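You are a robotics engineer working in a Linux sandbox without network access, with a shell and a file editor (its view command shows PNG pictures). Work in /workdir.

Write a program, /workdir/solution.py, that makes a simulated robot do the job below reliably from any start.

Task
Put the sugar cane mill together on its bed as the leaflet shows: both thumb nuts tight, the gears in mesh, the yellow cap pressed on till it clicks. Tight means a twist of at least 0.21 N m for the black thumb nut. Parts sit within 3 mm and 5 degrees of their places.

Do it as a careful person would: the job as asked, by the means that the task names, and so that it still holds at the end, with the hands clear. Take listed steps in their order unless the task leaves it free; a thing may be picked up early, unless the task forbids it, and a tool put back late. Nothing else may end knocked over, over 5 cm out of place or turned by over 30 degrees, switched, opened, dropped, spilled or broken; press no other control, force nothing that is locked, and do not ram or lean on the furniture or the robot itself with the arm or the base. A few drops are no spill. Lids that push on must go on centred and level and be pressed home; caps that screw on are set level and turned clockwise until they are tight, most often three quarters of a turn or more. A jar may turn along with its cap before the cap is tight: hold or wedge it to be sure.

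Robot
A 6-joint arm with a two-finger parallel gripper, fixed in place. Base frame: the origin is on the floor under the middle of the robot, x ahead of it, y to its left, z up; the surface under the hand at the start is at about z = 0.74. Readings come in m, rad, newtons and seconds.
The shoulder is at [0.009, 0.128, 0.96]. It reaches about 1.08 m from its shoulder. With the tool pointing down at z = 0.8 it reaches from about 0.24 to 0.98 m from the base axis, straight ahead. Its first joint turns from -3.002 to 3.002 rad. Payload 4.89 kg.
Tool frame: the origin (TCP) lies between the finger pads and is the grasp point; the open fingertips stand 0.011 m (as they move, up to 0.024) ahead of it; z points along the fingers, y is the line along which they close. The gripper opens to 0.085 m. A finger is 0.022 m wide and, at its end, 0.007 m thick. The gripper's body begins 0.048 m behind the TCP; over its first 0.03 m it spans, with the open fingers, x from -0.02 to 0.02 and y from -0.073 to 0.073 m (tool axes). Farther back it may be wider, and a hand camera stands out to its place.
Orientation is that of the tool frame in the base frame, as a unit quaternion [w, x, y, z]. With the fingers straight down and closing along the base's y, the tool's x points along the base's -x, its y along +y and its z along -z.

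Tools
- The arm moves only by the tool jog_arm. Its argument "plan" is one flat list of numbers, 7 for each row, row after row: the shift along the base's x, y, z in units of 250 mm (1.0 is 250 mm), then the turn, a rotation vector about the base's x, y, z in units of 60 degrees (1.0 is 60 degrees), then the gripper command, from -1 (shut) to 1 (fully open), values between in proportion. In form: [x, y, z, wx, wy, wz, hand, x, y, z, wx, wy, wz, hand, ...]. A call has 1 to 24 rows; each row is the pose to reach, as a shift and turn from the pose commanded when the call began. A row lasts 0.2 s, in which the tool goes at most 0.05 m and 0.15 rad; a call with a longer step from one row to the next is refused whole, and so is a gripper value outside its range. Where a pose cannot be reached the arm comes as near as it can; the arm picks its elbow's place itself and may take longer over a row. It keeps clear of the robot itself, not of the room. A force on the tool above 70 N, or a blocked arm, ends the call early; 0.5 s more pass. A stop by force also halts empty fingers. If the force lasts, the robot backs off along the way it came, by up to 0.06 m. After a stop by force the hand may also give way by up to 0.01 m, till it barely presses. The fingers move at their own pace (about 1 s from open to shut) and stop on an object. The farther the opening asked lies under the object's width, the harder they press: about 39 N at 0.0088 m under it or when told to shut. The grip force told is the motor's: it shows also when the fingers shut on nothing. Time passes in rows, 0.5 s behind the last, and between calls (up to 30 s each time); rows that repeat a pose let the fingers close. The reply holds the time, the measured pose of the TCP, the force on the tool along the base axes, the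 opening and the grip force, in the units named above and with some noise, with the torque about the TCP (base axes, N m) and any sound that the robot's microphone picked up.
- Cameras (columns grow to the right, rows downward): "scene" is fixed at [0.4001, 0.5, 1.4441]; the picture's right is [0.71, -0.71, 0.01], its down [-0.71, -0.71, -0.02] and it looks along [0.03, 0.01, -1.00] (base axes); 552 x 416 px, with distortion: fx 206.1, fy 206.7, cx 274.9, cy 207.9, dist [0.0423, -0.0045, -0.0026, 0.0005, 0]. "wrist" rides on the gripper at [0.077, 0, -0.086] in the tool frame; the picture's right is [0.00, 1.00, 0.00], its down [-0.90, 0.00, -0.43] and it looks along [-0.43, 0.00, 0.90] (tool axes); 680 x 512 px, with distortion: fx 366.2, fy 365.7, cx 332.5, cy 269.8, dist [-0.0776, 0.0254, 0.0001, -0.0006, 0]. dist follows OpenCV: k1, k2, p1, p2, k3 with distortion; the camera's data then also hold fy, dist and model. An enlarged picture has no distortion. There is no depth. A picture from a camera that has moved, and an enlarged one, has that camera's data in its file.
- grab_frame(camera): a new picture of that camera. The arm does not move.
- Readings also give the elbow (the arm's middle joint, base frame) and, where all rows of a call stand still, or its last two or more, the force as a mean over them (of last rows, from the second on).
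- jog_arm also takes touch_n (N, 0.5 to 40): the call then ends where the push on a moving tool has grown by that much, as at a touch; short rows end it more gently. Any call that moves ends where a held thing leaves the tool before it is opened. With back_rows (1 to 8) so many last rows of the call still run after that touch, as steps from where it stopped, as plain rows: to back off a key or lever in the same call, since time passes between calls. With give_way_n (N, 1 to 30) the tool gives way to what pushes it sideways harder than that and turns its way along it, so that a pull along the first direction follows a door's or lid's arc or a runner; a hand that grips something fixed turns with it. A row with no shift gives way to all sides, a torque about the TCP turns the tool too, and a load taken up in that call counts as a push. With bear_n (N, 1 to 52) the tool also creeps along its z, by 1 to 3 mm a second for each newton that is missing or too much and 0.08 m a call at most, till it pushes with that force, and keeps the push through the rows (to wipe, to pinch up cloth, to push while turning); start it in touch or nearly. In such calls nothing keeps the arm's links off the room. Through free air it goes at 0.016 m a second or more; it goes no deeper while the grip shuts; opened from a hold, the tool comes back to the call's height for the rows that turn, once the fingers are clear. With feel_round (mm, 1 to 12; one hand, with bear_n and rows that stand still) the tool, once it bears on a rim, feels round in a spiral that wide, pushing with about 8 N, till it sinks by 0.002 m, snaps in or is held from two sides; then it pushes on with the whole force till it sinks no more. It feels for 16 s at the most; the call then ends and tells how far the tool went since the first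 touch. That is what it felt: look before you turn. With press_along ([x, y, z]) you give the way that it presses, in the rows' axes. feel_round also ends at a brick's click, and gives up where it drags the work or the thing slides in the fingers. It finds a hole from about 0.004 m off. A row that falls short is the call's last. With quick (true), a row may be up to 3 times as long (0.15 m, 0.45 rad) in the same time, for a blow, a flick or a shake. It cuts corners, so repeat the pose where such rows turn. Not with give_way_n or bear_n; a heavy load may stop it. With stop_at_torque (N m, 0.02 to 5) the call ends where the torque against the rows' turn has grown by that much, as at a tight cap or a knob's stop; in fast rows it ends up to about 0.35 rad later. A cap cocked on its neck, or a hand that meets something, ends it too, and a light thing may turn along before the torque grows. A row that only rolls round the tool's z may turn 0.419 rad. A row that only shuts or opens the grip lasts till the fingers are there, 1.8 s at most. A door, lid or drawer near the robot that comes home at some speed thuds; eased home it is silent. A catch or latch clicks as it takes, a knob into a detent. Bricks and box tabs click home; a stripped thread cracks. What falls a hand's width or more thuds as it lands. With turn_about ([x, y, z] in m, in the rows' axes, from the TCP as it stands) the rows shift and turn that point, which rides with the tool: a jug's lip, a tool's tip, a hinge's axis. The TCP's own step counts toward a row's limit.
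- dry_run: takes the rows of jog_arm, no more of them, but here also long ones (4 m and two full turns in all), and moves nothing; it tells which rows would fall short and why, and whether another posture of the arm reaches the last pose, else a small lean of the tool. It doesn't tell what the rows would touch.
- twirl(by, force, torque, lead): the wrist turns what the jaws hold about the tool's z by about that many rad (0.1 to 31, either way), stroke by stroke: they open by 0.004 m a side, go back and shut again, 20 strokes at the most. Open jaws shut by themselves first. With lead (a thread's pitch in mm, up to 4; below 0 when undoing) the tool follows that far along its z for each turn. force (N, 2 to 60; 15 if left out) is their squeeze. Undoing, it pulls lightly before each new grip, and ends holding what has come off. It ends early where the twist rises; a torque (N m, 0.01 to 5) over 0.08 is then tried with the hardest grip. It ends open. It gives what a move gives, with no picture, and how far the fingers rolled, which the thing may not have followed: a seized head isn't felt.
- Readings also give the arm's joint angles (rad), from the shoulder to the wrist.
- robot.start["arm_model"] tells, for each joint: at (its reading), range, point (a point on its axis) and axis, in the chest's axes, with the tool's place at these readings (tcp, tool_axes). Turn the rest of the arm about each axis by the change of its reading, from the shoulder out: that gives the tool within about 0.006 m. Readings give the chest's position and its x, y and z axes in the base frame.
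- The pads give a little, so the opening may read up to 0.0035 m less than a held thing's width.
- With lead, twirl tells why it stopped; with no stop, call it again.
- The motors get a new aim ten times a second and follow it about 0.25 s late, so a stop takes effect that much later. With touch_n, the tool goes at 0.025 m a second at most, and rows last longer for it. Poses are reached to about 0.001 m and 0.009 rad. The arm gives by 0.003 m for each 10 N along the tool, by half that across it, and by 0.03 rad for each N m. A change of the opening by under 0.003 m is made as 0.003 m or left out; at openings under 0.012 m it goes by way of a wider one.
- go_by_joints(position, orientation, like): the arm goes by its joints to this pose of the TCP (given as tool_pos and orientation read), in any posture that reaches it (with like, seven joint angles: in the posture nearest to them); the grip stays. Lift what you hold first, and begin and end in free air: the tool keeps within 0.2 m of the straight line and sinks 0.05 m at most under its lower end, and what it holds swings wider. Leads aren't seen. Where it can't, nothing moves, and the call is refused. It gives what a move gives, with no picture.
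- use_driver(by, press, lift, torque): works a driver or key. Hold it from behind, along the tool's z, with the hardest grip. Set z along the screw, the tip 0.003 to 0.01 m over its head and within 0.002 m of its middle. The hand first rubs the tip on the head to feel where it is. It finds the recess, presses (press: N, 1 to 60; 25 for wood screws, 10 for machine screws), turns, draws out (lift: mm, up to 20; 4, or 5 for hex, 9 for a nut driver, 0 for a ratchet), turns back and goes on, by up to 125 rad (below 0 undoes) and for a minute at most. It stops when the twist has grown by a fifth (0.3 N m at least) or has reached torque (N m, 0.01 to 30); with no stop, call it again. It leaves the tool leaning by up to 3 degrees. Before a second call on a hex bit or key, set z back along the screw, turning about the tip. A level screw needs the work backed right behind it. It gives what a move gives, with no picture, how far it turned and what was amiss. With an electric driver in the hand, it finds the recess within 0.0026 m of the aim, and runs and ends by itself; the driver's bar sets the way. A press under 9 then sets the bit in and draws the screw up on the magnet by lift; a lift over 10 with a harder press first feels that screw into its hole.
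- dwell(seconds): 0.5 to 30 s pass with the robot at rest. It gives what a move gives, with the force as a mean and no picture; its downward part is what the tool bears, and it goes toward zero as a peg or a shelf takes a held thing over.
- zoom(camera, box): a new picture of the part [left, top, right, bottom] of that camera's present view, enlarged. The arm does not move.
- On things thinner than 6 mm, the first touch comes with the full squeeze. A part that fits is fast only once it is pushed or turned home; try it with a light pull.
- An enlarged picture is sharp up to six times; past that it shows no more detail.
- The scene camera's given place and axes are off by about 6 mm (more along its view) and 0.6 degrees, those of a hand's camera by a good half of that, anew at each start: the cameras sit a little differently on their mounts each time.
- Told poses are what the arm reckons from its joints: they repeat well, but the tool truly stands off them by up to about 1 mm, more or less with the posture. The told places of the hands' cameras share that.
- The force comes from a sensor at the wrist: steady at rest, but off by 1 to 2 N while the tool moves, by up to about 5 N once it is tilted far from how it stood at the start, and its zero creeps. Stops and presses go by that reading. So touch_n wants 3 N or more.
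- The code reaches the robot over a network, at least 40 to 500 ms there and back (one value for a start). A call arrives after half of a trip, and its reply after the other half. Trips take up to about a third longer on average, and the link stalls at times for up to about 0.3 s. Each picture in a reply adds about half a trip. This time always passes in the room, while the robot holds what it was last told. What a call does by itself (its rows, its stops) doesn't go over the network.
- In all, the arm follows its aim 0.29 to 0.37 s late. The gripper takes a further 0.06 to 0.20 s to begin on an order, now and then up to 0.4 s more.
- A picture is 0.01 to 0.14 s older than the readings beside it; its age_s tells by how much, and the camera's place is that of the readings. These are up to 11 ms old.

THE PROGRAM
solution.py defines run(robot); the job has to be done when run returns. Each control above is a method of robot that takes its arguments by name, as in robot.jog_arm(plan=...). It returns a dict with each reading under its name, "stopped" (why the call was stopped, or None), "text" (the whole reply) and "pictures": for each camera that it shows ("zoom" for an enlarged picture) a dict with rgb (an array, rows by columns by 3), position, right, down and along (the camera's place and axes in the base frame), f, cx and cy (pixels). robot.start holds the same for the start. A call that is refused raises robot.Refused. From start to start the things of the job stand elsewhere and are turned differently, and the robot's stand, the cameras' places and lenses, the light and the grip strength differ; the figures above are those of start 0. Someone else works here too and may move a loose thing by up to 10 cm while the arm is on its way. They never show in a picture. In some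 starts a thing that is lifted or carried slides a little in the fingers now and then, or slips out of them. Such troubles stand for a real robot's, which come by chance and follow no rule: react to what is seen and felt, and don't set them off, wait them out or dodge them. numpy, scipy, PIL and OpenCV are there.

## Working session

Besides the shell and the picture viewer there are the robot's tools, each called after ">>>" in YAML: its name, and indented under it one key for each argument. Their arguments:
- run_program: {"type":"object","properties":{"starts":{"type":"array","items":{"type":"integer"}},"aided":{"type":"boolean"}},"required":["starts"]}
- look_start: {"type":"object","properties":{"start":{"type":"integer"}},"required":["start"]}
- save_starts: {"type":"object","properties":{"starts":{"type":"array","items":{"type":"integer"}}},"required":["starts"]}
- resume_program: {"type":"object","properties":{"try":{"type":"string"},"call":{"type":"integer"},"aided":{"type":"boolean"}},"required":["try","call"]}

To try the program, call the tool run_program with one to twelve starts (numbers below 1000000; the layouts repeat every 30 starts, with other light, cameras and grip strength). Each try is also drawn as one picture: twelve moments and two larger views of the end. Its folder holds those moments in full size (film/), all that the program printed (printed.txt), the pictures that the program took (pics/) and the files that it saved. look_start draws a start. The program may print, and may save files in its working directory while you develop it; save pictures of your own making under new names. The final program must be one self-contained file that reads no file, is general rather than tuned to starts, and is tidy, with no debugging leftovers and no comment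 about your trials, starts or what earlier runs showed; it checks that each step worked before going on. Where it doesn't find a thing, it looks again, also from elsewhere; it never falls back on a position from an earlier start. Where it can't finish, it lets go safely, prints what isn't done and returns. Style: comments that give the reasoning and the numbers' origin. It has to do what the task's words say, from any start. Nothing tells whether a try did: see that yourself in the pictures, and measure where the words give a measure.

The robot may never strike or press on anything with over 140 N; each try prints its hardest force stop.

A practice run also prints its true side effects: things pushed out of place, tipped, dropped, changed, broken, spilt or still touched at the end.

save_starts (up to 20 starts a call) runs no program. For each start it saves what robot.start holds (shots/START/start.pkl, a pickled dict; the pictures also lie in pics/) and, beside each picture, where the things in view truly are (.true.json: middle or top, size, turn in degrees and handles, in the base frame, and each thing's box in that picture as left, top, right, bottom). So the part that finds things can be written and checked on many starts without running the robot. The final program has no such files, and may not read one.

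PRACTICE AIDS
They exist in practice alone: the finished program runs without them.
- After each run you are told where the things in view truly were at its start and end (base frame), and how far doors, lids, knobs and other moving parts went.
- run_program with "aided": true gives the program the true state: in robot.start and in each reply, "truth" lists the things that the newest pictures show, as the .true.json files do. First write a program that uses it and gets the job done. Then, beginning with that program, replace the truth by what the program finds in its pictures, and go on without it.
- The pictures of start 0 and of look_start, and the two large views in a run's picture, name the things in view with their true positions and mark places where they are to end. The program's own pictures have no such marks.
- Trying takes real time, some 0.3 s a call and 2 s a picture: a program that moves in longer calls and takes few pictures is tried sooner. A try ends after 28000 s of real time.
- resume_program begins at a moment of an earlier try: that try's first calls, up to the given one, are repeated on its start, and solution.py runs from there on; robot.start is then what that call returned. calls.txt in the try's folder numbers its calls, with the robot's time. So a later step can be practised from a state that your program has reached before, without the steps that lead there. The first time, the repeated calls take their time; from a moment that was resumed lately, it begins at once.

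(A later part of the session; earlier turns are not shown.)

>>> run_program:
  starts: [20,21,22,23]

```text
start 20: the program ran to its end; ended at 1436 s after 421 calls; force stops 0; side effects: none; picture: runs/023_start20/film.png
truly, at the start (base frame, m): brass bush middle [0.775, -0.341, 0.75], turned -47.0 degrees; pale side roller middle [0.317, -0.435, 0.794], turned -102.0 degrees; red gear middle [-0.143, -0.811, 0.751], turned -145.0 degrees; brass bush middle [0.35, -0.336, 0.75], turned 156.0 degrees; dark king roller middle [0.664, -0.215, 0.806], turned -147.0 degrees; red gear middle [0.186, -0.944, 0.751], turned -101.0 degrees; brass bush middle [0.206, -0.44, 0.75], turned 88.0 degrees; pale side roller middle [0.454, -0.259, 0.794], turned 105.0 degrees; red gear middle [0.072, -0.66, 0.751], turned 63.0 degrees; juice strainer middle [0.351, -0.761, 0.75], turned -44.0 degrees; spacer pillar middle [0.696, -0.41, 0.775], turned -151.0 degrees; spacer pillar middle [0.535, -0.627, 0.775], turned 77.0 degrees; green top plate middle [0.039, -0.872, 0.745], turned 64.0 degrees; mill crank middle [0.235, -0.535, 0.769], turned 7.0 degrees; black thumb nut middle [0.152, -0.585, 0.747], turned 113.0 degrees; black thumb nut middle [0.196, -0.758, 0.747], turned 103.0 degrees
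truly, at the end (base frame, m): pale side roller middle [0.368, -0.58, 0.82], turned 150.0 degrees; red gear middle [-0.143, -0.811, 0.751], turned -145.0 degrees; dark king roller middle [0.332, -0.615, 0.832], turned -135.0 degrees; red gear middle [0.186, -0.944, 0.751], turned -101.0 degrees; pale side roller middle [0.297, -0.651, 0.82], turned 60.0 degrees; red gear middle [0.072, -0.66, 0.751], turned 63.0 degrees; juice strainer middle [0.296, -0.578, 0.772], turned -44.0 degrees; spacer pillar middle [0.306, -0.74, 0.751], turned 119.0 degrees; spacer pillar middle [0.407, -0.541, 0.809], turned 47.0 degrees; green top plate middle [0.039, -0.872, 0.745], turned 64.0 degrees; mill crank middle [0.235, -0.535, 0.769], turned 7.0 degrees; black thumb nut middle [0.152, -0.585, 0.747], turned 113.0 degrees; black thumb nut middle [0.196, -0.758, 0.747], turned 103.0 degrees; yellow crank cap middle [0.123, -0.72, 0.748], turned 142.0 degrees; mill leaflet middle [0.515, -0.845, 0.873], turned -136.0 degrees
strainer: fitted
bush: a move ended early: stopped in row 7: the held thing left the tool; the commanded pose is now the measured one
bush: the bush is no longer where it was
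bush: it is no longer where it was
bush: fitted
bush: fitted
bush: a move ended early: stopped in row 8: the held thing left the tool; the commanded pose is now the measured one
bush: fitted
king roller: fitted
side roller: fitted
side roller: fitted
pillar: fitted
pillar: a move ended early: stopped in row 23: the held thing left the tool; the commanded pose is now the measured one
pillar: there is no room to take it
pillar: there is no room to take it
pillar: there is no room to take it
pillar: there is no room to take it
pillar: there is no room to take it
pillar: there is no room to take it
pillar: there is no room to take it
pillar: there is no room to take it
pillar: there is no room to take it
Giving up. pillar: no success in 10 goes
Not fitted: pillar, top plate, thumb nut, thumb nut, gear, gear, gear, crank, cap

start 21: the program ran to its end; ended at 1257 s after 414 calls; force stops 0; side effects: none; picture: runs/023_start21/film.png
truly, at the start (base frame, m): brass bush middle [0.249, 0.629, 0.75], turned -38.0 degrees; pale side roller middle [0.453, 0.889, 0.794], turned 90.0 degrees; red gear middle [0.688, 0.619, 0.751], turned 100.0 degrees; brass bush middle [0.406, 0.534, 0.75], turned -106.0 degrees; dark king roller middle [0.295, 0.77, 0.806], turned 25.0 degrees; red gear middle [0.697, 0.365, 0.751], turned -162.0 degrees; brass bush middle [0.638, 0.717, 0.75], turned 31.0 degrees; pale side roller middle [0.182, 0.851, 0.794], turned 148.0 degrees; red gear middle [0.711, 0.226, 0.751], turned 51.0 degrees; juice strainer middle [0.36, 0.732, 0.75], turned 147.0 degrees; spacer pillar middle [0.295, 0.57, 0.775], turned 72.0 degrees; spacer pillar middle [0.207, 0.719, 0.775], turned 102.0 degrees; green top plate middle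 [0.82, 0.368, 0.745], turned -45.0 degrees; mill crank middle [0.456, 0.466, 0.769], turned 27.0 degrees; black thumb nut middle [0.67, 0.178, 0.747], turned -38.0 degrees; black thumb nut middle [0.776, 0.317, 0.747], turned -101.0 degrees
truly, at the end (base frame, m): pale side roller middle [0.615, 0.544, 0.82], turned -120.0 degrees; red gear middle [0.579, 0.58, 0.865], turned 135.0 degrees; dark king roller middle [0.58, 0.579, 0.832], turned 45.0 degrees; red gear middle [0.545, 0.615, 0.865], turned -120.0 degrees; pale side roller middle [0.545, 0.615, 0.82], turned 60.0 degrees; red gear middle [0.615, 0.544, 0.865], turned 60.0 degrees; juice strainer middle [0.543, 0.543, 0.772], turned 88.0 degrees; spacer pillar middle [0.506, 0.654, 0.809], turned 87.0 degrees; spacer pillar middle [0.653, 0.505, 0.809], turned 42.0 degrees; green top plate middle [0.58, 0.58, 0.849], turned 135.0 degrees; mill crank middle [0.618, 0.542, 0.905], turned -45.0 degrees; black thumb nut middle [0.654, 0.506, 0.861], turned -32.0 degrees; black thumb nut middle [0.506, 0.654, 0.861], turned -97.0 degrees; yellow crank cap middle [0.58, 0.579, 0.897], turned 20.0 degrees; mill leaflet middle [0.87, 0.704, 0.873], turned -46.0 degrees; roller rack middle [0.375, 0.827, 0.749], turned -45.0 degrees
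strainer: fitted
bush: fitted
bush: fitted
bush: fitted
king roller: fitted
side roller: fitted
side roller: fitted
pillar: fitted
pillar: fitted
top plate: fitted
thumb nut: fitted
thumb nut: fitted
gear: fitted
gear: fitted
gear: fitted
crank: fitted
cap: fitted
The mill is together: nuts tight, cap clicked on.

start 22: the program ran to its end; ended at 1600 s after 488 calls; force stops 0; side effects: none; picture: runs/023_start22/film.png
truly, at the start (base frame, m): brass bush middle [0.314, 0.782, 0.75], turned -131.0 degrees; pale side roller middle [0.464, 0.69, 0.794], turned -102.0 degrees; red gear middle [0.631, 0.212, 0.751], turned -20.0 degrees; brass bush middle [0.534, 0.497, 0.75], turned 144.0 degrees; dark king roller middle [0.536, 0.579, 0.806], turned 66.0 degrees; red gear middle [0.489, 0.23, 0.751], turned 48.0 degrees; brass bush middle [0.202, 0.636, 0.75], turned 0.0 degrees; pale side roller middle [0.279, 0.542, 0.794], turned 79.0 degrees; red gear middle [0.675, 0.431, 0.751], turned 55.0 degrees; juice strainer middle [0.309, 0.421, 0.75], turned 152.0 degrees; spacer pillar middle [0.202, 0.517, 0.775], turned 92.0 degrees; spacer pillar middle [0.247, 0.453, 0.775], turned 162.0 degrees; green top plate middle [0.821, 0.09, 0.745], turned -131.0 degrees; mill crank middle [0.375, 0.286, 0.769], turned -48.0 degrees; black thumb nut middle [0.776, 0.361, 0.747], turned 114.0 degrees; black thumb nut middle [0.867, 0.012, 0.747], turned 142.0 degrees
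truly, at the end (base frame, m): pale side roller middle [0.58, 0.368, 0.82], turned 150.0 degrees; red gear middle [0.58, 0.368, 0.865], turned -30.0 degrees; dark king roller middle [0.545, 0.403, 0.832], turned 45.0 degrees; red gear middle [0.51, 0.438, 0.865], turned 60.0 degrees; pale side roller middle [0.51, 0.438, 0.82], turned -30.0 degrees; red gear middle [0.544, 0.403, 0.865], turned 135.0 degrees; juice strainer middle [0.508, 0.367, 0.772], turned 153.0 degrees; spacer pillar middle [0.471, 0.477, 0.809], turned 92.0 degrees; spacer pillar middle [0.619, 0.328, 0.809], turned -21.0 degrees; green top plate middle [0.545, 0.403, 0.849], turned 135.0 degrees; mill crank middle [0.583, 0.365, 0.905], turned -45.0 degrees; black thumb nut middle [0.47, 0.477, 0.861], turned 97.0 degrees; black thumb nut middle [0.619, 0.329, 0.861], turned 147.0 degrees; yellow crank cap middle [0.545, 0.403, 0.897], turned 101.0 degrees; mill leaflet middle [0.765, 0.571, 0.873], turned -43.0 degrees; roller rack middle [0.339, 0.651, 0.749], turned -45.0 degrees
strainer: fitted
bush: fitted
bush: fitted
bush: fitted
king roller: fitted
side roller: fitted
side roller: fitted
pillar: a move ended early: stopped in row 8: the held thing left the tool; the commanded pose is now the measured one
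pillar: fitted
pillar: fitted
top plate: fitted
thumb nut: fitted
thumb nut: fitted
gear: fitted
gear: fitted
gear: fitted
crank: a move ended early: stopped in row 11: the held thing left the tool; the commanded pose is now the measured one
crank: a move ended early: stopped in row 4: the held thing left the tool; the commanded pose is now the measured one
crank: fitted
cap: fitted
The mill is together: nuts tight, cap clicked on.

start 23: the program ran to its end; ended at 1476 s after 468 calls; force stops 0; side effects: none; picture: runs/023_start23/film.png
truly, at the start (base frame, m): brass bush middle [0.344, 0.332, 0.75], turned 45.0 degrees; pale side roller middle [0.477, 0.634, 0.794], turned -135.0 degrees; red gear middle [0.701, 0.024, 0.751], turned 99.0 degrees; brass bush middle [0.326, 0.547, 0.75], turned 50.0 degrees; dark king roller middle [0.327, 0.394, 0.763], turned -31.0 degrees; red gear middle [0.63, 0.126, 0.751], turned -36.0 degrees; brass bush middle [0.465, 0.706, 0.75], turned 51.0 degrees; pale side roller middle [0.344, 0.504, 0.763], turned -64.0 degrees; red gear middle [0.79, 0.083, 0.751], turned 95.0 degrees; juice strainer middle [0.713, 0.338, 0.75], turned 133.0 degrees; spacer pillar middle [0.648, 0.48, 0.775], turned 159.0 degrees; spacer pillar middle [0.307, 0.432, 0.775], turned -127.0 degrees; green top plate middle [0.907, 0.258, 0.745], turned -23.0 degrees; mill crank middle [0.818, 0.169, 0.769], turned -42.0 degrees; black thumb nut middle [0.713, -0.063, 0.747], turned -41.0 degrees; black thumb nut middle [0.443, 0.309, 0.747], turned -97.0 degrees
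truly, at the end (base frame, m): pale side roller middle [0.58, 0.368, 0.82], turned 150.0 degrees; red gear middle [0.651, 0.297, 0.865], turned 150.0 degrees; dark king roller middle [0.616, 0.332, 0.832], turned -44.0 degrees; red gear middle [0.616, 0.332, 0.865], turned -44.0 degrees; pale side roller middle [0.651, 0.297, 0.82], turned 150.0 degrees; red gear middle [0.58, 0.367, 0.865], turned 150.0 degrees; juice strainer middle [0.579, 0.296, 0.772], turned 133.0 degrees; spacer pillar middle [0.541, 0.407, 0.809], turned 145.0 degrees; green top plate middle [0.616, 0.332, 0.849], turned -45.0 degrees; mill crank middle [0.654, 0.294, 0.905], turned -45.0 degrees; black thumb nut middle [0.689, 0.258, 0.861], turned -51.0 degrees; black thumb nut middle [0.541, 0.407, 0.861], turned -130.0 degrees; yellow crank cap middle [0.616, 0.332, 0.897], turned -55.0 degrees; mill leaflet middle [0.726, 0.592, 0.873], turned -45.0 degrees; roller rack middle [0.41, 0.58, 0.749], turned -45.0 degrees
strainer: fitted
bush: fitted
bush: fitted
bush: fitted
king roller: fitted
side roller: fitted
side roller: fitted
pillar: fitted
pillar: fitted
top plate: fitted
thumb nut: fitted
thumb nut: fitted
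gear: fitted
gear: fitted
gear: fitted
crank: fitted
cap: fitted
The mill is together: nuts tight, cap clicked on.
```

View /workdir/runs/023_start20/film.png

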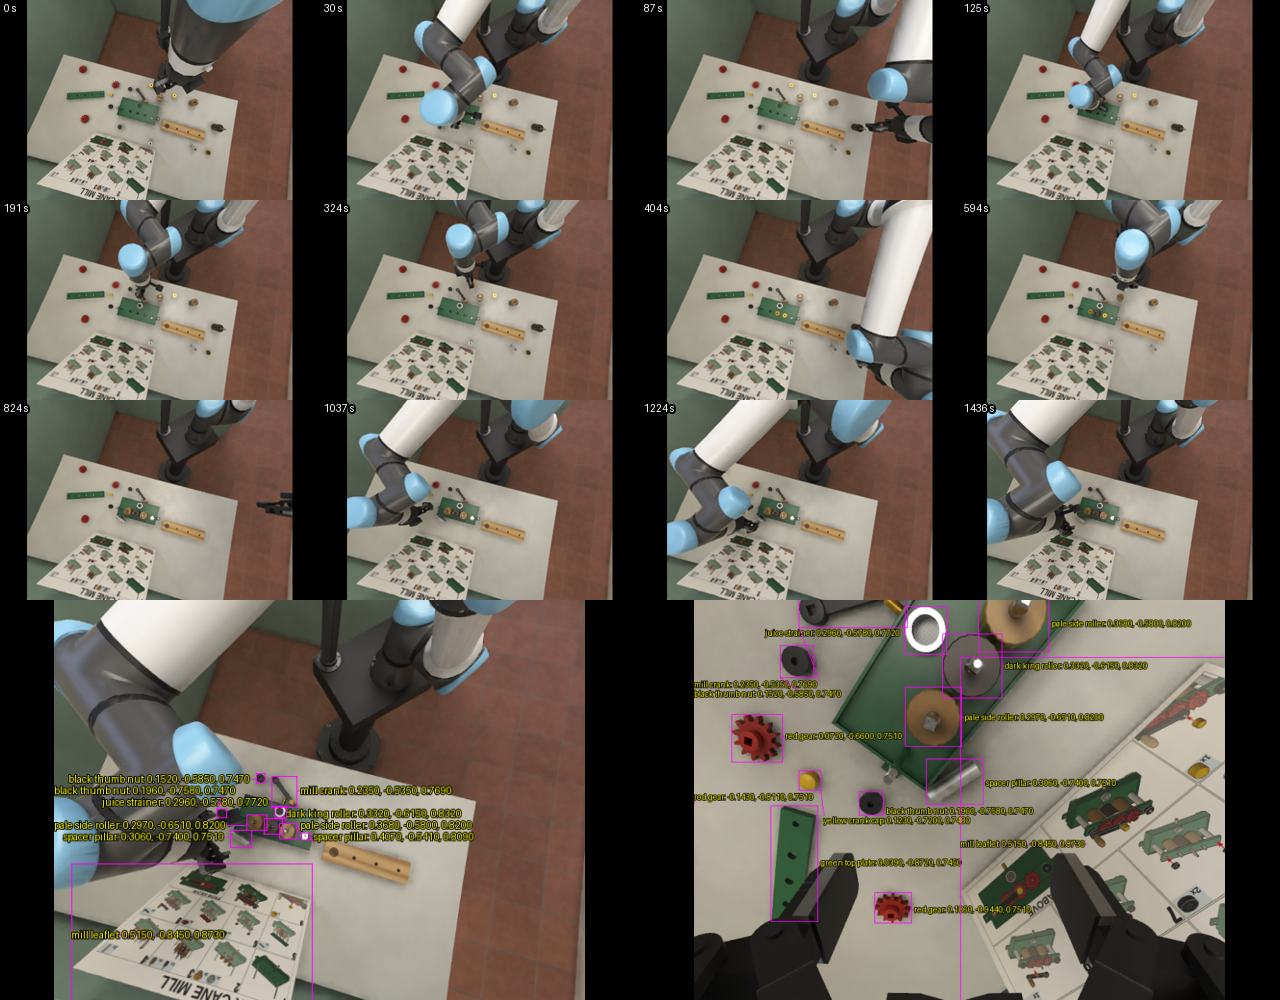

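```bash
cd /workdir && ls runs/023_start20 && ls runs/023_start20/pics | tail -40 && tail -80 runs/023_start20/calls.txt | cut -c1-220; wc -l src/*
```

```text
calls.txt
film
film.png
pics
printed.txt
solution.py
425_zoom.json
425_zoom.png
428_zoom.json
428_zoom.png
430_zoom.json
430_zoom.png
433_zoom.json
433_zoom.png
436_zoom.json
436_zoom.png
438_zoom.json
438_zoom.png
441_zoom.json
441_zoom.png
443_zoom.json
443_zoom.png
446_zoom.json
446_zoom.png
448_zoom.json
448_zoom.png
450_zoom.json
450_zoom.png
452_zoom.json
452_zoom.png
455_zoom.json
455_zoom.png
457_zoom.json
457_zoom.png
459_zoom.json
459_zoom.png
461_zoom.json
461_zoom.png
465_zoom.json
465_zoom.png
469_zoom.json
469_zoom.png
472_zoom.json
472_zoom.png
474_zoom.json
474_zoom.png
342 939.7 s zoom
343 945.4 s jog_arm
344 945.5 s zoom
345 981.0 s jog_arm
346 983.5 s jog_arm
347 983.6 s zoom
348 988.4 s jog_arm
349 988.5 s zoom
350 993.2 s jog_arm
351 993.5 s zoom
352 999.2 s jog_arm
353 999.3 s zoom
354 1031.4 s jog_arm
355 1031.5 s zoom
356 1037.3 s jog_arm
357 1037.5 s zoom
358 1043.2 s jog_arm
359 1043.3 s zoom
360 1048.9 s jog_arm
361 1049.1 s zoom
362 1084.6 s jog_arm
363 1090.1 s jog_arm
364 1091.2 s jog_arm
365 1091.3 s zoom
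366 1097.2 s jog_arm
367 1102.3 s jog_arm
368 1102.4 s zoom
369 1108.1 s jog_arm
370 1113.2 s jog_arm
371 1113.3 s zoom
372 1119.0 s jog_arm
373 1119.1 s zoom
374 1152.4 s jog_arm
375 1152.6 s zoom
376 1158.4 s jog_arm
377 1158.5 s zoom
378 1164.2 s jog_arm
379 1164.3 s zoom
380 1170.1 s jog_arm
381 1175.2 s jog_arm
382 1175.3 s zoom
383 1210.8 s jog_arm
384 1212.5 s jog_arm
385 1212.7 s zoom
386 1218.5 s jog_arm
387 1218.6 s zoom
388 1224.3 s jog_arm
389 1224.4 s zoom
390 1230.1 s jog_arm
391 1230.2 s zoom
392 1265.7 s jog_arm
393 1268.2 s jog_arm
394 1268.3 s zoom
395 1273.2 s jog_arm
396 1273.3 s zoom
397 1277.9 s jog_arm
398 1278.0 s zoom
399 1283.7 s jog_arm
400 1283.8 s zoom
401 1316.0 s jog_arm
402 1316.1 s zoom
403 1321.9 s jog_arm
404 1322.1 s zoom
405 1327.7 s jog_arm
406 1327.8 s zoom
407 1333.5 s jog_arm
408 1333.6 s zoom
409 1369.2 s jog_arm
410 1374.7 s jog_arm
411 1375.8 s jog_arm
412 1376.0 s zoom
413 1381.9 s jog_arm
414 1387.0 s jog_arm
415 1387.1 s zoom
416 1392.8 s jog_arm
417 1397.9 s jog_arm
418 1398.0 s zoom
419 1403.7 s jog_arm
420 1403.8 s zoom
421 1435.6 s jog_arm
   286 src/10_geometry.py
   216 src/20_models.py
   190 src/30_vision.py
   164 src/40_arm.py
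   188 src/50_find.py
   178 src/60_scene.py
   472 src/70_plan.py
   181 src/80_look.py
   378 src/90_job.py
  2253 total
```

```bash
cd /workdir && cat src/70_plan.py
```

```text
# ---------------------------------------------------------------------------- room to move

TIGHT = 1.5 * MM      # the least room that the pictures and the arm are good for
ROOMY = 6 * MM        # more room than this earns a grasp no further credit
STEEPEST = 66 * DEG   # a flatter hand would bring the wrist down to the table
NO_ROOM = -1.0
CELL = 0.01           # of the chart on which ways are sought
DEPTHS = (16, 12, 9, 7, 5, 3, 1, -1, -3, -9)      # mm that the fingertips may reach past the point that they pinch


class Room:
    """Measures how near the hand, or what it holds, comes to the table and the things on it."""

    def __init__(self, arm, things, level, slack=0.0):
        self.arm, self.things, self.level, self.slack = arm, things, level, slack
        self.points = np.vstack([thing.skin for thing in things])

    def gap(self, shape, pose, most=ROOMY):
        """The distance from a shape to the nearest thing, or `most` if that is less."""
        corners = carry(pose, shape.corners)
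        near = self.points[((self.points > corners.min(0) - most) & (self.points < corners.max(0) + most)).all(1)]
        near = carry(inverse(pose), near)
        near = near[((near > shape.corners.min(0) - most) & (near < shape.corners.max(0) + most)).all(1)]
        return min(most, shape.distance(near).min()) if len(near) else most

    def along(self, shape, poses):
        """The least gap over some poses; the search ends at the first that overlaps."""
        least = ROOMY
        for pose in poses:
            least = min(least, self.gap(shape, pose))
            if least < 0:
                break
        return least

    def overhead(self, shape, pose):
        """The least gap as a shape rises straight up from a pose."""
        return self.along(shape, (raised(pose, z * MM) for z in (4, 9, 16, 25, 37, 52, 70, 92, 120)))

    def above_table(self, shape, pose):
        return carry(pose, shape.corners)[:, 2].min() - self.level

    def reaches(self, pose):
        """Whether the arm can take this pose with its wrist housings (6 cm in radius) clear."""
        joints = self.arm.solve(pose, self.slack)
        if joints is None:
            return False
        housings = self.arm.forward(joints)[2][3:5]
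        return housings[:, 2].min() > self.level + 0.08 and all(
            thing.distance(housings).min() > 0.075 for thing in self.things)

    def for_hand(self, tool, opening, back, enters=True, rises=True):
        """The least gap at a pose, as the hand comes in along its fingers from `back` away, and as it rises."""
        hand, hover = hand_shape(round(opening, 4)), tool @ shift(z=-back)
        heights = carry(tool, hand.corners)[:, 2] - self.level
        # Only the fingers' ends may come near the table.
        if heights.min() < 1 * MM or heights[hand.corners[:, 2] < -0.025].min() < 8 * MM:
            return NO_ROOM
        gap, leans = self.gap(hand, tool), lean(tool[:3, 2]) > 3 * DEG
        if gap < 0 or not (self.reaches(tool) and self.reaches(raised(hover, 0.03))):
            return NO_ROOM
        if rises or not leans:
            gap = min(gap, self.overhead(hand, tool))
        if enters and leans and gap > 0:
            way_in = (tool @ shift(z=-depth) for depth in spaced(0, back, 0.015)[1:])
            gap = min(gap, self.along(hand, way_in), self.overhead(hand, hover))
        return gap

    def higher(self, pose):
        """A pose 12 mm up, and drawn in or out if the arm would not reach it otherwise; or None."""
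        inwards = -self.arm.outwards(pose) / np.linalg.norm(self.arm.outwards(pose))
        poses = (shift(*inwards * length * MM) @ raised(pose, 12 * MM) for length in (0, 3, 6, 9, -4, -8))
        return next((pose for pose in poses if self.arm.solve(pose, self.slack) is not None), None)

    def route(self, stops, load, margin):
        """The poses of a way from where the tool is, over some stops to the last of them; or None.

        A load is a list of shapes and their poses in the tool's axes.
        """
        poses = [self.arm.pose]
        for stop in stops:
            leg = self.leg(poses[-1], stop, load, margin)
            if leg is None:
                return None
            up, down = leg
            poses += up + (down if stop is stops[-1] else down[:1])
        return poses

    def leg(self, start, end, load, margin):
        """The poses up and the poses down of a way to `end`, no higher than `load` needs; or None."""
        def crowded(pose, margin):
            return any(min(self.gap(shape, pose @ held, margin), self.above_table(shape, pose @ held)) < margin
                       for shape, held in load)

        climbs = [[start], [end]]
        while max(map(len, climbs)) < 32:
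            way = self.arm.way_to(climbs[0][-1], climbs[1][-1], 0.1)
            blocked = next((k for k, pose in enumerate(way) if crowded(pose, margin)), None)
            if blocked is None:
                blocked = next((k for k in range(1, len(way) - 1, 3) if not self.reaches(way[k])), None)
            if blocked is None:
                # Of a climb's plumb stretch only the ends matter.
                up, down = ([pose for k, pose in enumerate(climb)
                             if k in (0, len(climb) - 1) or (climb[k + 1] - pose)[:2, 3].any()] for climb in climbs)
                return up[1:], down[::-1]
            # Raise the end that is nearer to the obstacle, or the lower one if it is midway.
            share = blocked / (len(way) - 1)
            for k in sorted((0, 1), key=lambda k: abs(k - share) + 5 * climbs[k][-1][2, 3] * (0.15 < share < 0.85)):
                pose = self.higher(climbs[k][-1])
                if pose is not None and not ((pose - climbs[k][0])[:2, 3].any() and crowded(pose, TIGHT)):
                    climbs[k].append(pose)
                    break
            else:
                break
        return None


def relief(points, sizes, floor):
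    """The greatest height of the points in each cell of a grid that begins at the origin."""
    heights, cells = np.full(sizes, floor), np.round(points[:, :2] / CELL).astype(int)
    within = ((cells >= 0) & (cells < sizes)).all(1)
    np.maximum.at(heights, tuple(cells[within].T), points[within, 2])
    return heights


def bends(path):
    """The points between a path's ends that straight lines need in order to keep within 15 mm of it."""
    line = path[-1] - path[0]
    off = np.linalg.norm(np.cross(path - path[0], line), axis=1)
    k = off.argmax()
    return [] if off[k] <= 0.015 * np.linalg.norm(line) else [*bends(path[:k + 1]), path[k], *bends(path[k:])]


class Chart:
    """The table in cells, for carrying a part as one does a slippery thing: low, and away from the edges."""

    def __init__(self, scene, room):
        self.room, self.axes = room, scene.table.pose @ shift(TABLE_XS[0], TABLE_YS[0])
        sizes = np.round(np.ptp([TABLE_XS, TABLE_YS], axis=1) / CELL).astype(int) + 1
        cells = np.indices(sizes).reshape(2, -1).T
        self.places, self.tree = cells * CELL, cKDTree(cells * CELL)
        self.reach = np.linalg.norm(self.places - carry(inverse(self.axes), room.arm.foot)[:2], axis=1)
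        pairs = self.tree.query_pairs(2.3 * CELL, output_type="ndarray")
        self.links = a, b = tuple(np.r_[pairs, pairs[:, ::-1]].T)
        tops = relief(carry(inverse(self.axes), room.points), sizes, 0.0)
        self.tops = grey_dilation(tops, 5)      # each thing with a margin of two cells
        # How far a part must roll to be off the table or out of reach; what it has to climb counts threefold.
        lost = ((cells == 0) | (cells == sizes - 1)).any(1) | (self.reach > 1.1)
        rolls = np.linalg.norm(self.places[a] - self.places[b], axis=1) + 3 * np.maximum(tops.flat[a] - tops.flat[b], 0)
        self.inland = dijkstra(csr_matrix((rolls, self.links)), indices=np.flatnonzero(lost), min_only=True)

    def risks(self, points):
        """How bad a slip would be with a part's middle at these points, given in the chart's axes.

        Any slip is a nuisance, and more so over tall things that the part may lodge in. Far worse, it may bounce
        and roll about as far as it fell, and a third of all directions lead to the nearest edge.
        """
        cell, fall = self.tree.query(points[:, :2])[1], points[:, 2]
        return 1 + 30 * self.tops.flat[cell] + 33 * fall ** 2 / (fall ** 2 + self.inland[cell] ** 2)

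    def harm(self, corners):
        """The risks summed along straight lines through some points."""
        corners = carry(inverse(self.axes), corners)
        points = np.vstack([np.linspace(a, b, 20) for a, b in zip(corners, corners[1:])])
        return self.risks(points[1:]) @ np.linalg.norm(np.diff(points, axis=0), axis=1)

    def way(self, start, end, load):
        """The bends of the least harmful way for a part's middle; `load` are the points that go with it, from there."""
        # The height that the load needs over each cell, with 14 mm to spare; it spans 14 cells each way at most.
        underside = relief((14 * CELL, 14 * CELL, 0) - load @ self.axes[:3, :3], (29, 29), -1.0)
        points = np.c_[self.places, grey_dilation(self.tops, structure=underside).ravel() + 0.014]
        # An upright hand reaches out 0.9 m.
        risks = self.risks(points) + 20 * ((self.reach < NEAREST) | (self.reach > 0.89))
        a, b = self.links
        costs = (risks[a] + risks[b]) * np.linalg.norm(points[a] - points[b], axis=1)
        *path, goal = self.tree.query(carry(inverse(self.axes), [start, end])[:, :2])[1]
        onwards = dijkstra(csr_matrix((costs, self.links)), indices=goal, return_predecessors=True)[1]
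        while path[-1] != goal:
            path.append(onwards[path[-1]])
        return [carry(self.axes, point) for point in bends(points[path])]

    def route(self, end, load, margin):
        """The least harmful clear route for a load whose last item is the part, or None."""
        room, (part, held) = self.room, load[-1]
        middle = carry(held, part.middle)
        goal = carry(end, middle)
        points = np.vstack([carry(end @ pose, shape.skin) for shape, pose in load]) - goal
        stops = [shift(*bend - goal) @ end for bend in self.way(carry(room.arm.pose, middle), goal, points)]
        stops = list(filter(room.reaches, stops))
        # The hand turns on the first leg, which the chart knows nothing of, so leaving out stops may be better.
        routes = [room.route([*stops[k:], end], load, margin) for k in range(len(stops) + 1) if not 2 < k < len(stops)]
        return min(filter(None, routes), default=None,
                   key=lambda route: self.harm([carry(pose, middle) for pose in route]))


class Grasp:
    """A pinch whose fingertips reach `depth` past a point of the part, and `aside` of it (millimetres)."""

    def __init__(self, kind, point, width, axes, depth=0, aside=0, cost=0.0, lifts=True):
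        self.kind, self.width, self.cost, self.lifts = kind, width * MM, cost, lifts
        self.tip = fingertip(self.width)
        self.rest = np.eye(4)       # how the part is to be put down
        self.tool = shift(*np.multiply(point, MM)) @ axes @ shift(aside * MM, 0, depth * MM - self.tip)

    @cached_property
    def skin(self):
        """The part's skin in the tool's axes."""
        return carry(inverse(self.tool), self.kind.shape.skin)

    @cached_property
    def back(self):
        """How far the hand has to draw back for its tips to be 15 mm clear of the part."""
        x, y, z = self.skin.T
        return self.tip - z[(np.abs(x) < 0.015) & (np.abs(y) < self.width / 2 + 0.015)].min(initial=self.tip) + 0.015

    def fouls(self):
        """Whether the opened hand would meet the part itself."""
        hand = hand_shape(round(self.width + 7 * MM, 4))
        return any(hand.distance(self.skin + (0, 0, z)).min() < 2 * MM for z in (0, 0.01, 0.025))


def fitting_grasps(kind):
    """Grasps from straight above, with the fingertips just clear of what the part is fitted on."""
    if kind is PLATE:
        return [Grasp(kind, (x, 0, 1.8), 44, hand_down(yaw), cost=abs(x) / 6)
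                for x in (0, -12, 12) for yaw in (0, np.pi)]
    if kind is CRANK:
        return [Grasp(kind, (x, 0, 3), 16, hand_down(yaw), cost=(x - 27) / 6) for x in (27, 38) for yaw in (0, np.pi)]
    if kind in (KING, SIDE):
        return [Grasp(kind, (0, 0, 89), 8.4, hand_down(k * np.pi / 2)) for k in range(4)]
    # A pillar is held high, so that its stud stays below the knuckles.
    low = {STRAINER: 13.5, BUSH: 13.5, PILLAR: 53, NUT: 3, GEAR: 12, CAP: 2}[kind]
    return [Grasp(kind, (0, 0, low), kind.holds[0][3], hand_down(k * 15 * DEG)) for k in range(24)]


def pinches(kind):
    """Every pinch of a part: its point, its width, the hand's axes and a line, in millimetre steps, along its faces."""
    yaws = np.arange(24) * 15 * DEG
    for x, low, high, width in kind.holds:
        line = np.array([(x, 0, z) for z in range(low, high + 1)])
        heights = {high, *np.clip(kind.shape.middle[2] / MM + np.array([0, -18, 18]) * (high - low > 40), low, high)}
        for z, yaw, pitch in itertools.product(heights, (0, np.pi) if kind is PLATE or width == 16 else yaws,
                                               np.arange(-180, 180, 10) * DEG):
            yield np.array([x, 0, z]), width, hand_down(yaw, pitch), line
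    # A round part on its side can also be taken by its two ends.
    _, low, high, width = kind.holds[0]
    if kind not in (KING, SIDE):
        low, high = 0, kind.shape.corners[:, 2].max() / MM
    for yaw in yaws if kind not in (PLATE, CRANK) else ():
        point, axes = np.array([0, 0, (low + high) / 2]), hand_down(yaw, np.pi / 2) @ turn(z=np.pi / 2)
        yield point, high - low, axes, point + np.arange(-width / 2, width / 2)[:, None] * axes[:3, 2]


def handling_grasps(part, rest, depths):
    """All grasps, the cheapest first, that can take a part as it lies and put it down in the pose `rest`.

    Turning a part over takes a hand that leans one way to pick it up and the other way to put it down.
    """
    kind, options = part.kind, []
    for point, width, axes, line in pinches(kind):
        closing = part.pose[:3, :3] @ axes[:3, 1]
        if part.pose[2, :3] @ axes[:3, 2] > -np.cos(STEEPEST) or abs(closing[2]) > np.sin(32 * DEG):
            continue
        # A part that is laid down is rolled about its axis so that the hand comes from above.
        poses = [part.pose, rest if upright(rest) else rest @ turn(z=-heading(axes[:3, 2] + 1e-6 * axes[:3, 0]))]
        leans = np.arccos(np.clip([-pose[2, :3] @ axes[:3, 2] for pose in poses], -1, 1))
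        if leans.max() < STEEPEST:
            # Weight that hangs beside the line between the pads twists the part round in them.
            lever = (part.middle - carry(part.pose, point * MM)) * (1, 1, 0) / MM
            beside = np.linalg.norm(np.cross(lever, closing))
            cost = ((leans / (35 * DEG)) ** 2).sum() + 6 * abs(closing[2]) + beside / 10 + abs(lever @ closing) / 20
            options.append((cost + 2 * abs(axes[2, 1]), point, width, axes, line, poses, beside < 26))
    for cost, point, width, axes, line, poses, lifts in sorted(options, key=first):
        # A leaning finger gets a low part only with its lower corner, so that corner may be put nearer the middle.
        upwards = np.sign(np.round(part.pose[2, :3] @ axes[:3, 0], 1))
        for depth, aside in itertools.product(depths, sorted({0, 6 * upwards, 9 * upwards}, key=abs)):
            grasp = Grasp(kind, point, width, axes, depth, aside, cost, lifts)
            tips = carry(grasp.tool, [(a, b, grasp.tip) for a in (-0.011, 0.011)
                                      for b in (-grasp.width / 2 - 0.013, grasp.width / 2 + 0.013)])
            across, _, ahead = carry(inverse(grasp.tool), line * MM).T
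            on_pad = ((np.abs(across) < 0.01) & (ahead < grasp.tip - 1 * MM) & (ahead > grasp.tip - 0.035)).sum()
            if on_pad >= min(0.4 * len(line), 10) and all(
                    carry(pose, tips)[:, 2].min() > carry(pose, kind.shape.corners)[:, 2].min() + 2 * MM
                    for pose in poses) and not grasp.fouls():
                grasp.rest = poses[1]
                yield grasp
                break


def hooks():
    """Ways to set the shut fingers' lower corner behind the plate, to draw it in when it lies too far off to pinch."""
    for pitch, side in itertools.product(np.array([10, 20, 30, 40]) * DEG, (1, -1)):
        point = (0, side * (26 + 8 * np.tan(pitch)), 2.5)
        axes = hand_down(side * np.pi / 2, -pitch)
        yield Grasp(PLATE, point, 0, axes, aside=-11, cost=pitch / (10 * DEG), lifts=False)


class Plan:
    """How to take a part: the grasp, the opening for it, a slide that frees the part, and where it goes.

    Its worth is the room that it leaves in millimetres, less the costs of an awkward grasp and a long slide.
    """

    def __init__(self, part, grasp, opening=None, slide=np.zeros(3), worth=0.0):
        self.part, self.grasp, self.slide, self.worth = part, grasp, slide, worth
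        self.opening, self.goal = opening or grasp.width + 7 * MM, None


class Planner:
    """Finds ways to take one loose part and to put it somewhere."""

    def __init__(self, arm, scene, part, least=TIGHT):
        self.arm, self.scene, self.part, self.least = arm, scene, part, least
        self.room = Room(arm, scene.things(part), scene.level)

    @cached_property
    def slides(self):
        """Level shifts, the best first, after which the part can rise: it may lie partly under the bed."""
        shape, pose = self.part.shape, self.part.pose
        if self.room.overhead(shape, pose) > 1 * MM:
            return [np.zeros(3)]
        least, found = min(self.room.gap(shape, pose), 1 * MM) - 0.6 * MM, []
        for angle in np.arange(24) * 15 * DEG:
            way, clear = np.array([np.cos(angle), np.sin(angle), 0]), []
            for length in np.arange(1, 36) * 5 * MM:
                moved = shift(*way * length) @ pose
                if len(clear) == 5 or self.room.gap(shape, moved) < least:
                    break
                if self.room.overhead(shape, moved) > 2 * MM:
                    clear.append(length)
            if clear:
                found.append((clear[0] - 0.02 * len(clear), way * clear[-1]))
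        return [slide for _, slide in sorted(found, key=first)]

    @cached_property
    def drags(self):
        """Level shifts, the best first, that bring a part in from beyond the reach of an upright hand."""
        out, found = self.arm.outwards(shift(*self.part.middle)), []
        for angle in heading(-out) + np.arange(-5, 6) * 12 * DEG if np.linalg.norm(out) > 0.85 else ():
            ways = spaced(0.01, 0.16, 0.01)[:, None] * (np.cos(angle), np.sin(angle), 0)
            clear = list(itertools.takewhile(
                lambda way: self.room.gap(self.part.shape, shift(*way) @ self.part.pose) == ROOMY, ways))
            if len(clear) > 3:
                found.append((np.linalg.norm(out + clear[-2]), clear[-2]))
        return [drag for _, drag in sorted(found, key=first)]

    def pick(self, grasp):
        """The plan to take the part with this grasp, or None."""
        tool = self.part.pose @ grasp.tool
        opening = grasp.width + 7 * MM
        slides = self.slides if grasp.lifts else [slide for slide in self.slides if slide.any()] or self.drags
        gap = self.room.for_hand(tool, opening, grasp.back, rises=not slides[0].any()) if slides else NO_ROOM
        if gap < self.least:
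            return None
        if gap == ROOMY and self.room.for_hand(tool, opening + 5 * MM, grasp.back) == ROOMY:
            opening += 5 * MM
        for slide in slides:
            length = np.linalg.norm(slide)
            # A hook can only pull straight back.
            if grasp.width == 0 and np.cos(heading(slide) - heading(tool[:3, 0])) < np.cos(15 * DEG):
                continue
            way = [shift(*slide * share) @ tool for share in spaced(0, 1, 0.008 / max(length, 1e-9))[1:]]
            if length == 0 or min(self.room.along(hand_shape(round(opening, 4)), way),
                                  self.room.for_hand(way[-1], opening, grasp.back, not grasp.lifts)) >= self.least:
                failures = sum(apart(tool, other) < 8 * MM and np.linalg.norm(turn_between(tool, other)) < 25 * DEG
                               for other in self.scene.failed)
                return Plan(self.part, grasp, opening, slide, gap / MM - grasp.cost - length / 0.1 - 3 * failures)
        return None

    def best(self, grasps, goal_for):
        """The best plan among grasps, given cheapest first, for which `goal_for` finds a pose to go to."""
        best = None
        for grasp in grasps if self.slides else ():
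            if best and best.worth > ROOMY / MM - grasp.cost - 0.2 - np.linalg.norm(best.slide) / 0.1:
                break
            plan = self.pick(grasp)
            if plan and (best is None or plan.worth > best.worth):
                plan.goal = goal_for(plan)
                best = best if plan.goal is None else plan
        return best

    def fitting(self, place):
        """The plan to carry the part straight to its place, or None."""
        if not upright(self.part.pose):
            return None
        grasps = fitting_grasps(self.part.kind)
        for grasp in grasps:
            grasp.cost += 0.3 * askew(self.part.pose @ grasp.tool)
        return self.best(sorted(grasps, key=lambda grasp: grasp.cost),
                         lambda plan: place.turned_for(self.room, plan.grasp))

    @cached_property
    def spots(self):
        """Some bare places on the table: near the part, within easy reach and away from the front edge."""
        places = self.scene.grid(0.025, inset=0.09)
        reach = np.linalg.norm(places[:, :2] - self.arm.foot[:2], axis=1)
        places = places[(reach > 0.5) & (reach < 0.82)]
        free = cKDTree(self.room.points[:, :2]).query(places[:, :2])[0] - self.part.shape.size
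        worth = np.minimum(free, 0.06) - 0.06 * np.linalg.norm(places[:, :2] - self.part.middle[:2], axis=1)
        worth += 0.2 * np.minimum(carry(inverse(self.scene.bed.pose), places)[:, 1], 0)
        spots = []
        for place in places[np.argsort(-worth)]:
            if len(spots) < 5 and all(np.linalg.norm(place - spot) > 0.08 for spot in spots):
                spots.append(place)
        return spots

    def parking(self, grasp, tool):
        """A pose at a bare spot for the part, with the tool at `tool` in its axes; a lying one points at the robot."""
        shape = self.part.shape
        rest = shift(*-carry(grasp.rest, shape.middle) * (1, 1, 0)) @ grasp.rest
        rest = raised(rest, self.scene.level - carry(rest, shape.corners)[:, 2].min())
        lying = -0.5 < rest[2, 2] < 0.1
        for spot in self.spots:
            yaws = heading(-spot) + np.array([0, 0.4, -0.4]) if lying else np.arange(12) * 30 * DEG
            poses = [shift(*spot) @ turn(z=yaw) @ rest for yaw in yaws]
            for pose in sorted(poses, key=lambda pose: askew(pose @ tool)):
                # What is laid down is next taken by a hand that leans over its upper end.
                again = shift(*spot[:2], self.scene.level + 0.035) @ hand_down(heading(-pose[:3, 2]), -45 * DEG)
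                hands = [pose @ tool, again] if lying else [pose @ tool]
                if self.room.gap(shape, pose, 0.022) == 0.022 and all(
                        self.room.for_hand(hand, grasp.width + 0.012, grasp.back) == ROOMY for hand in hands):
                    return pose
        return None

    def staging(self):
        """The plan to stand the part up at a bare spot; failing that, to make that possible."""
        def goal_for(plan):
            return self.parking(plan.grasp, plan.grasp.tool) if plan.grasp.lifts else shift(*plan.slide) @ part.pose

        part = self.part
        # A squat part need only be tipped past its balance: it rocks onto its base, or at worst onto its side.
        # Where there is no room even for that, it is brought out as it lies.
        tilts = ((0,) if upright(part.pose) or part.kind is PLATE else
                 (0, 90) if part.kind in (KING, SIDE, PILLAR, CRANK) else (0, 20, 40, 60, 70, 90, 110, 140, 180))
        # A deep grasp is the safest; a shallow one needs less room.
        choices = [handling_grasps(part, part.kind.resting((0, tilt * DEG, 0), self.scene.level), depths)
                   for depths in (DEPTHS, DEPTHS[::-1]) for tilt in tilts]
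        if part.kind is PLATE:
            choices.append(hooks())
        return next(filter(None, (self.best(grasps, goal_for) for grasps in choices)), None)


def askew(tool):
    """How far a tool is turned from the arm's easiest posture, with the camera looking outwards."""
    return abs(wrap(heading(tool[:3, 1]) - np.pi / 2 - heading(tool[:3, 3])))


class Place:
    """Where one part belongs, and how far its step has come."""

    def __init__(self, bed, kind, seat, yaw, mouth):
        self.kind, self.mouth = kind, mouth * MM
        self.pose = bed @ shift(*np.multiply(seat, MM)) @ turn(z=yaw * DEG)
        self.tried = self.done = False
        self.fastened = kind not in (NUT, CAP)

    def room_at(self, room, tool, grasp):
        """The gap that the hand has here. Its tips are meant to end just above the seat, so that is not counted."""
        return room.for_hand(raised(tool, 4.5 * MM), grasp.width + 6 * MM, self.mouth + 0.015)

    def turned_for(self, room, grasp):
        """Of the part's equal poses here, the one that leaves the hand most room, or None."""
        poses = [self.pose @ turn(z=yaw) for yaw in np.arange(0, 6.28, self.kind.period or 15 * DEG)]
        best, worth = None, TIGHT / MM - 1
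        for cost, pose in sorted(((0.3 * askew(pose @ grasp.tool), pose) for pose in poses), key=first):
            if worth > ROOMY / MM - cost - 0.5:
                break
            gap = self.room_at(room, pose @ grasp.tool, grasp)
            if gap > TIGHT and gap / MM - cost > worth:
                best, worth = pose, gap / MM - cost
        return best
```

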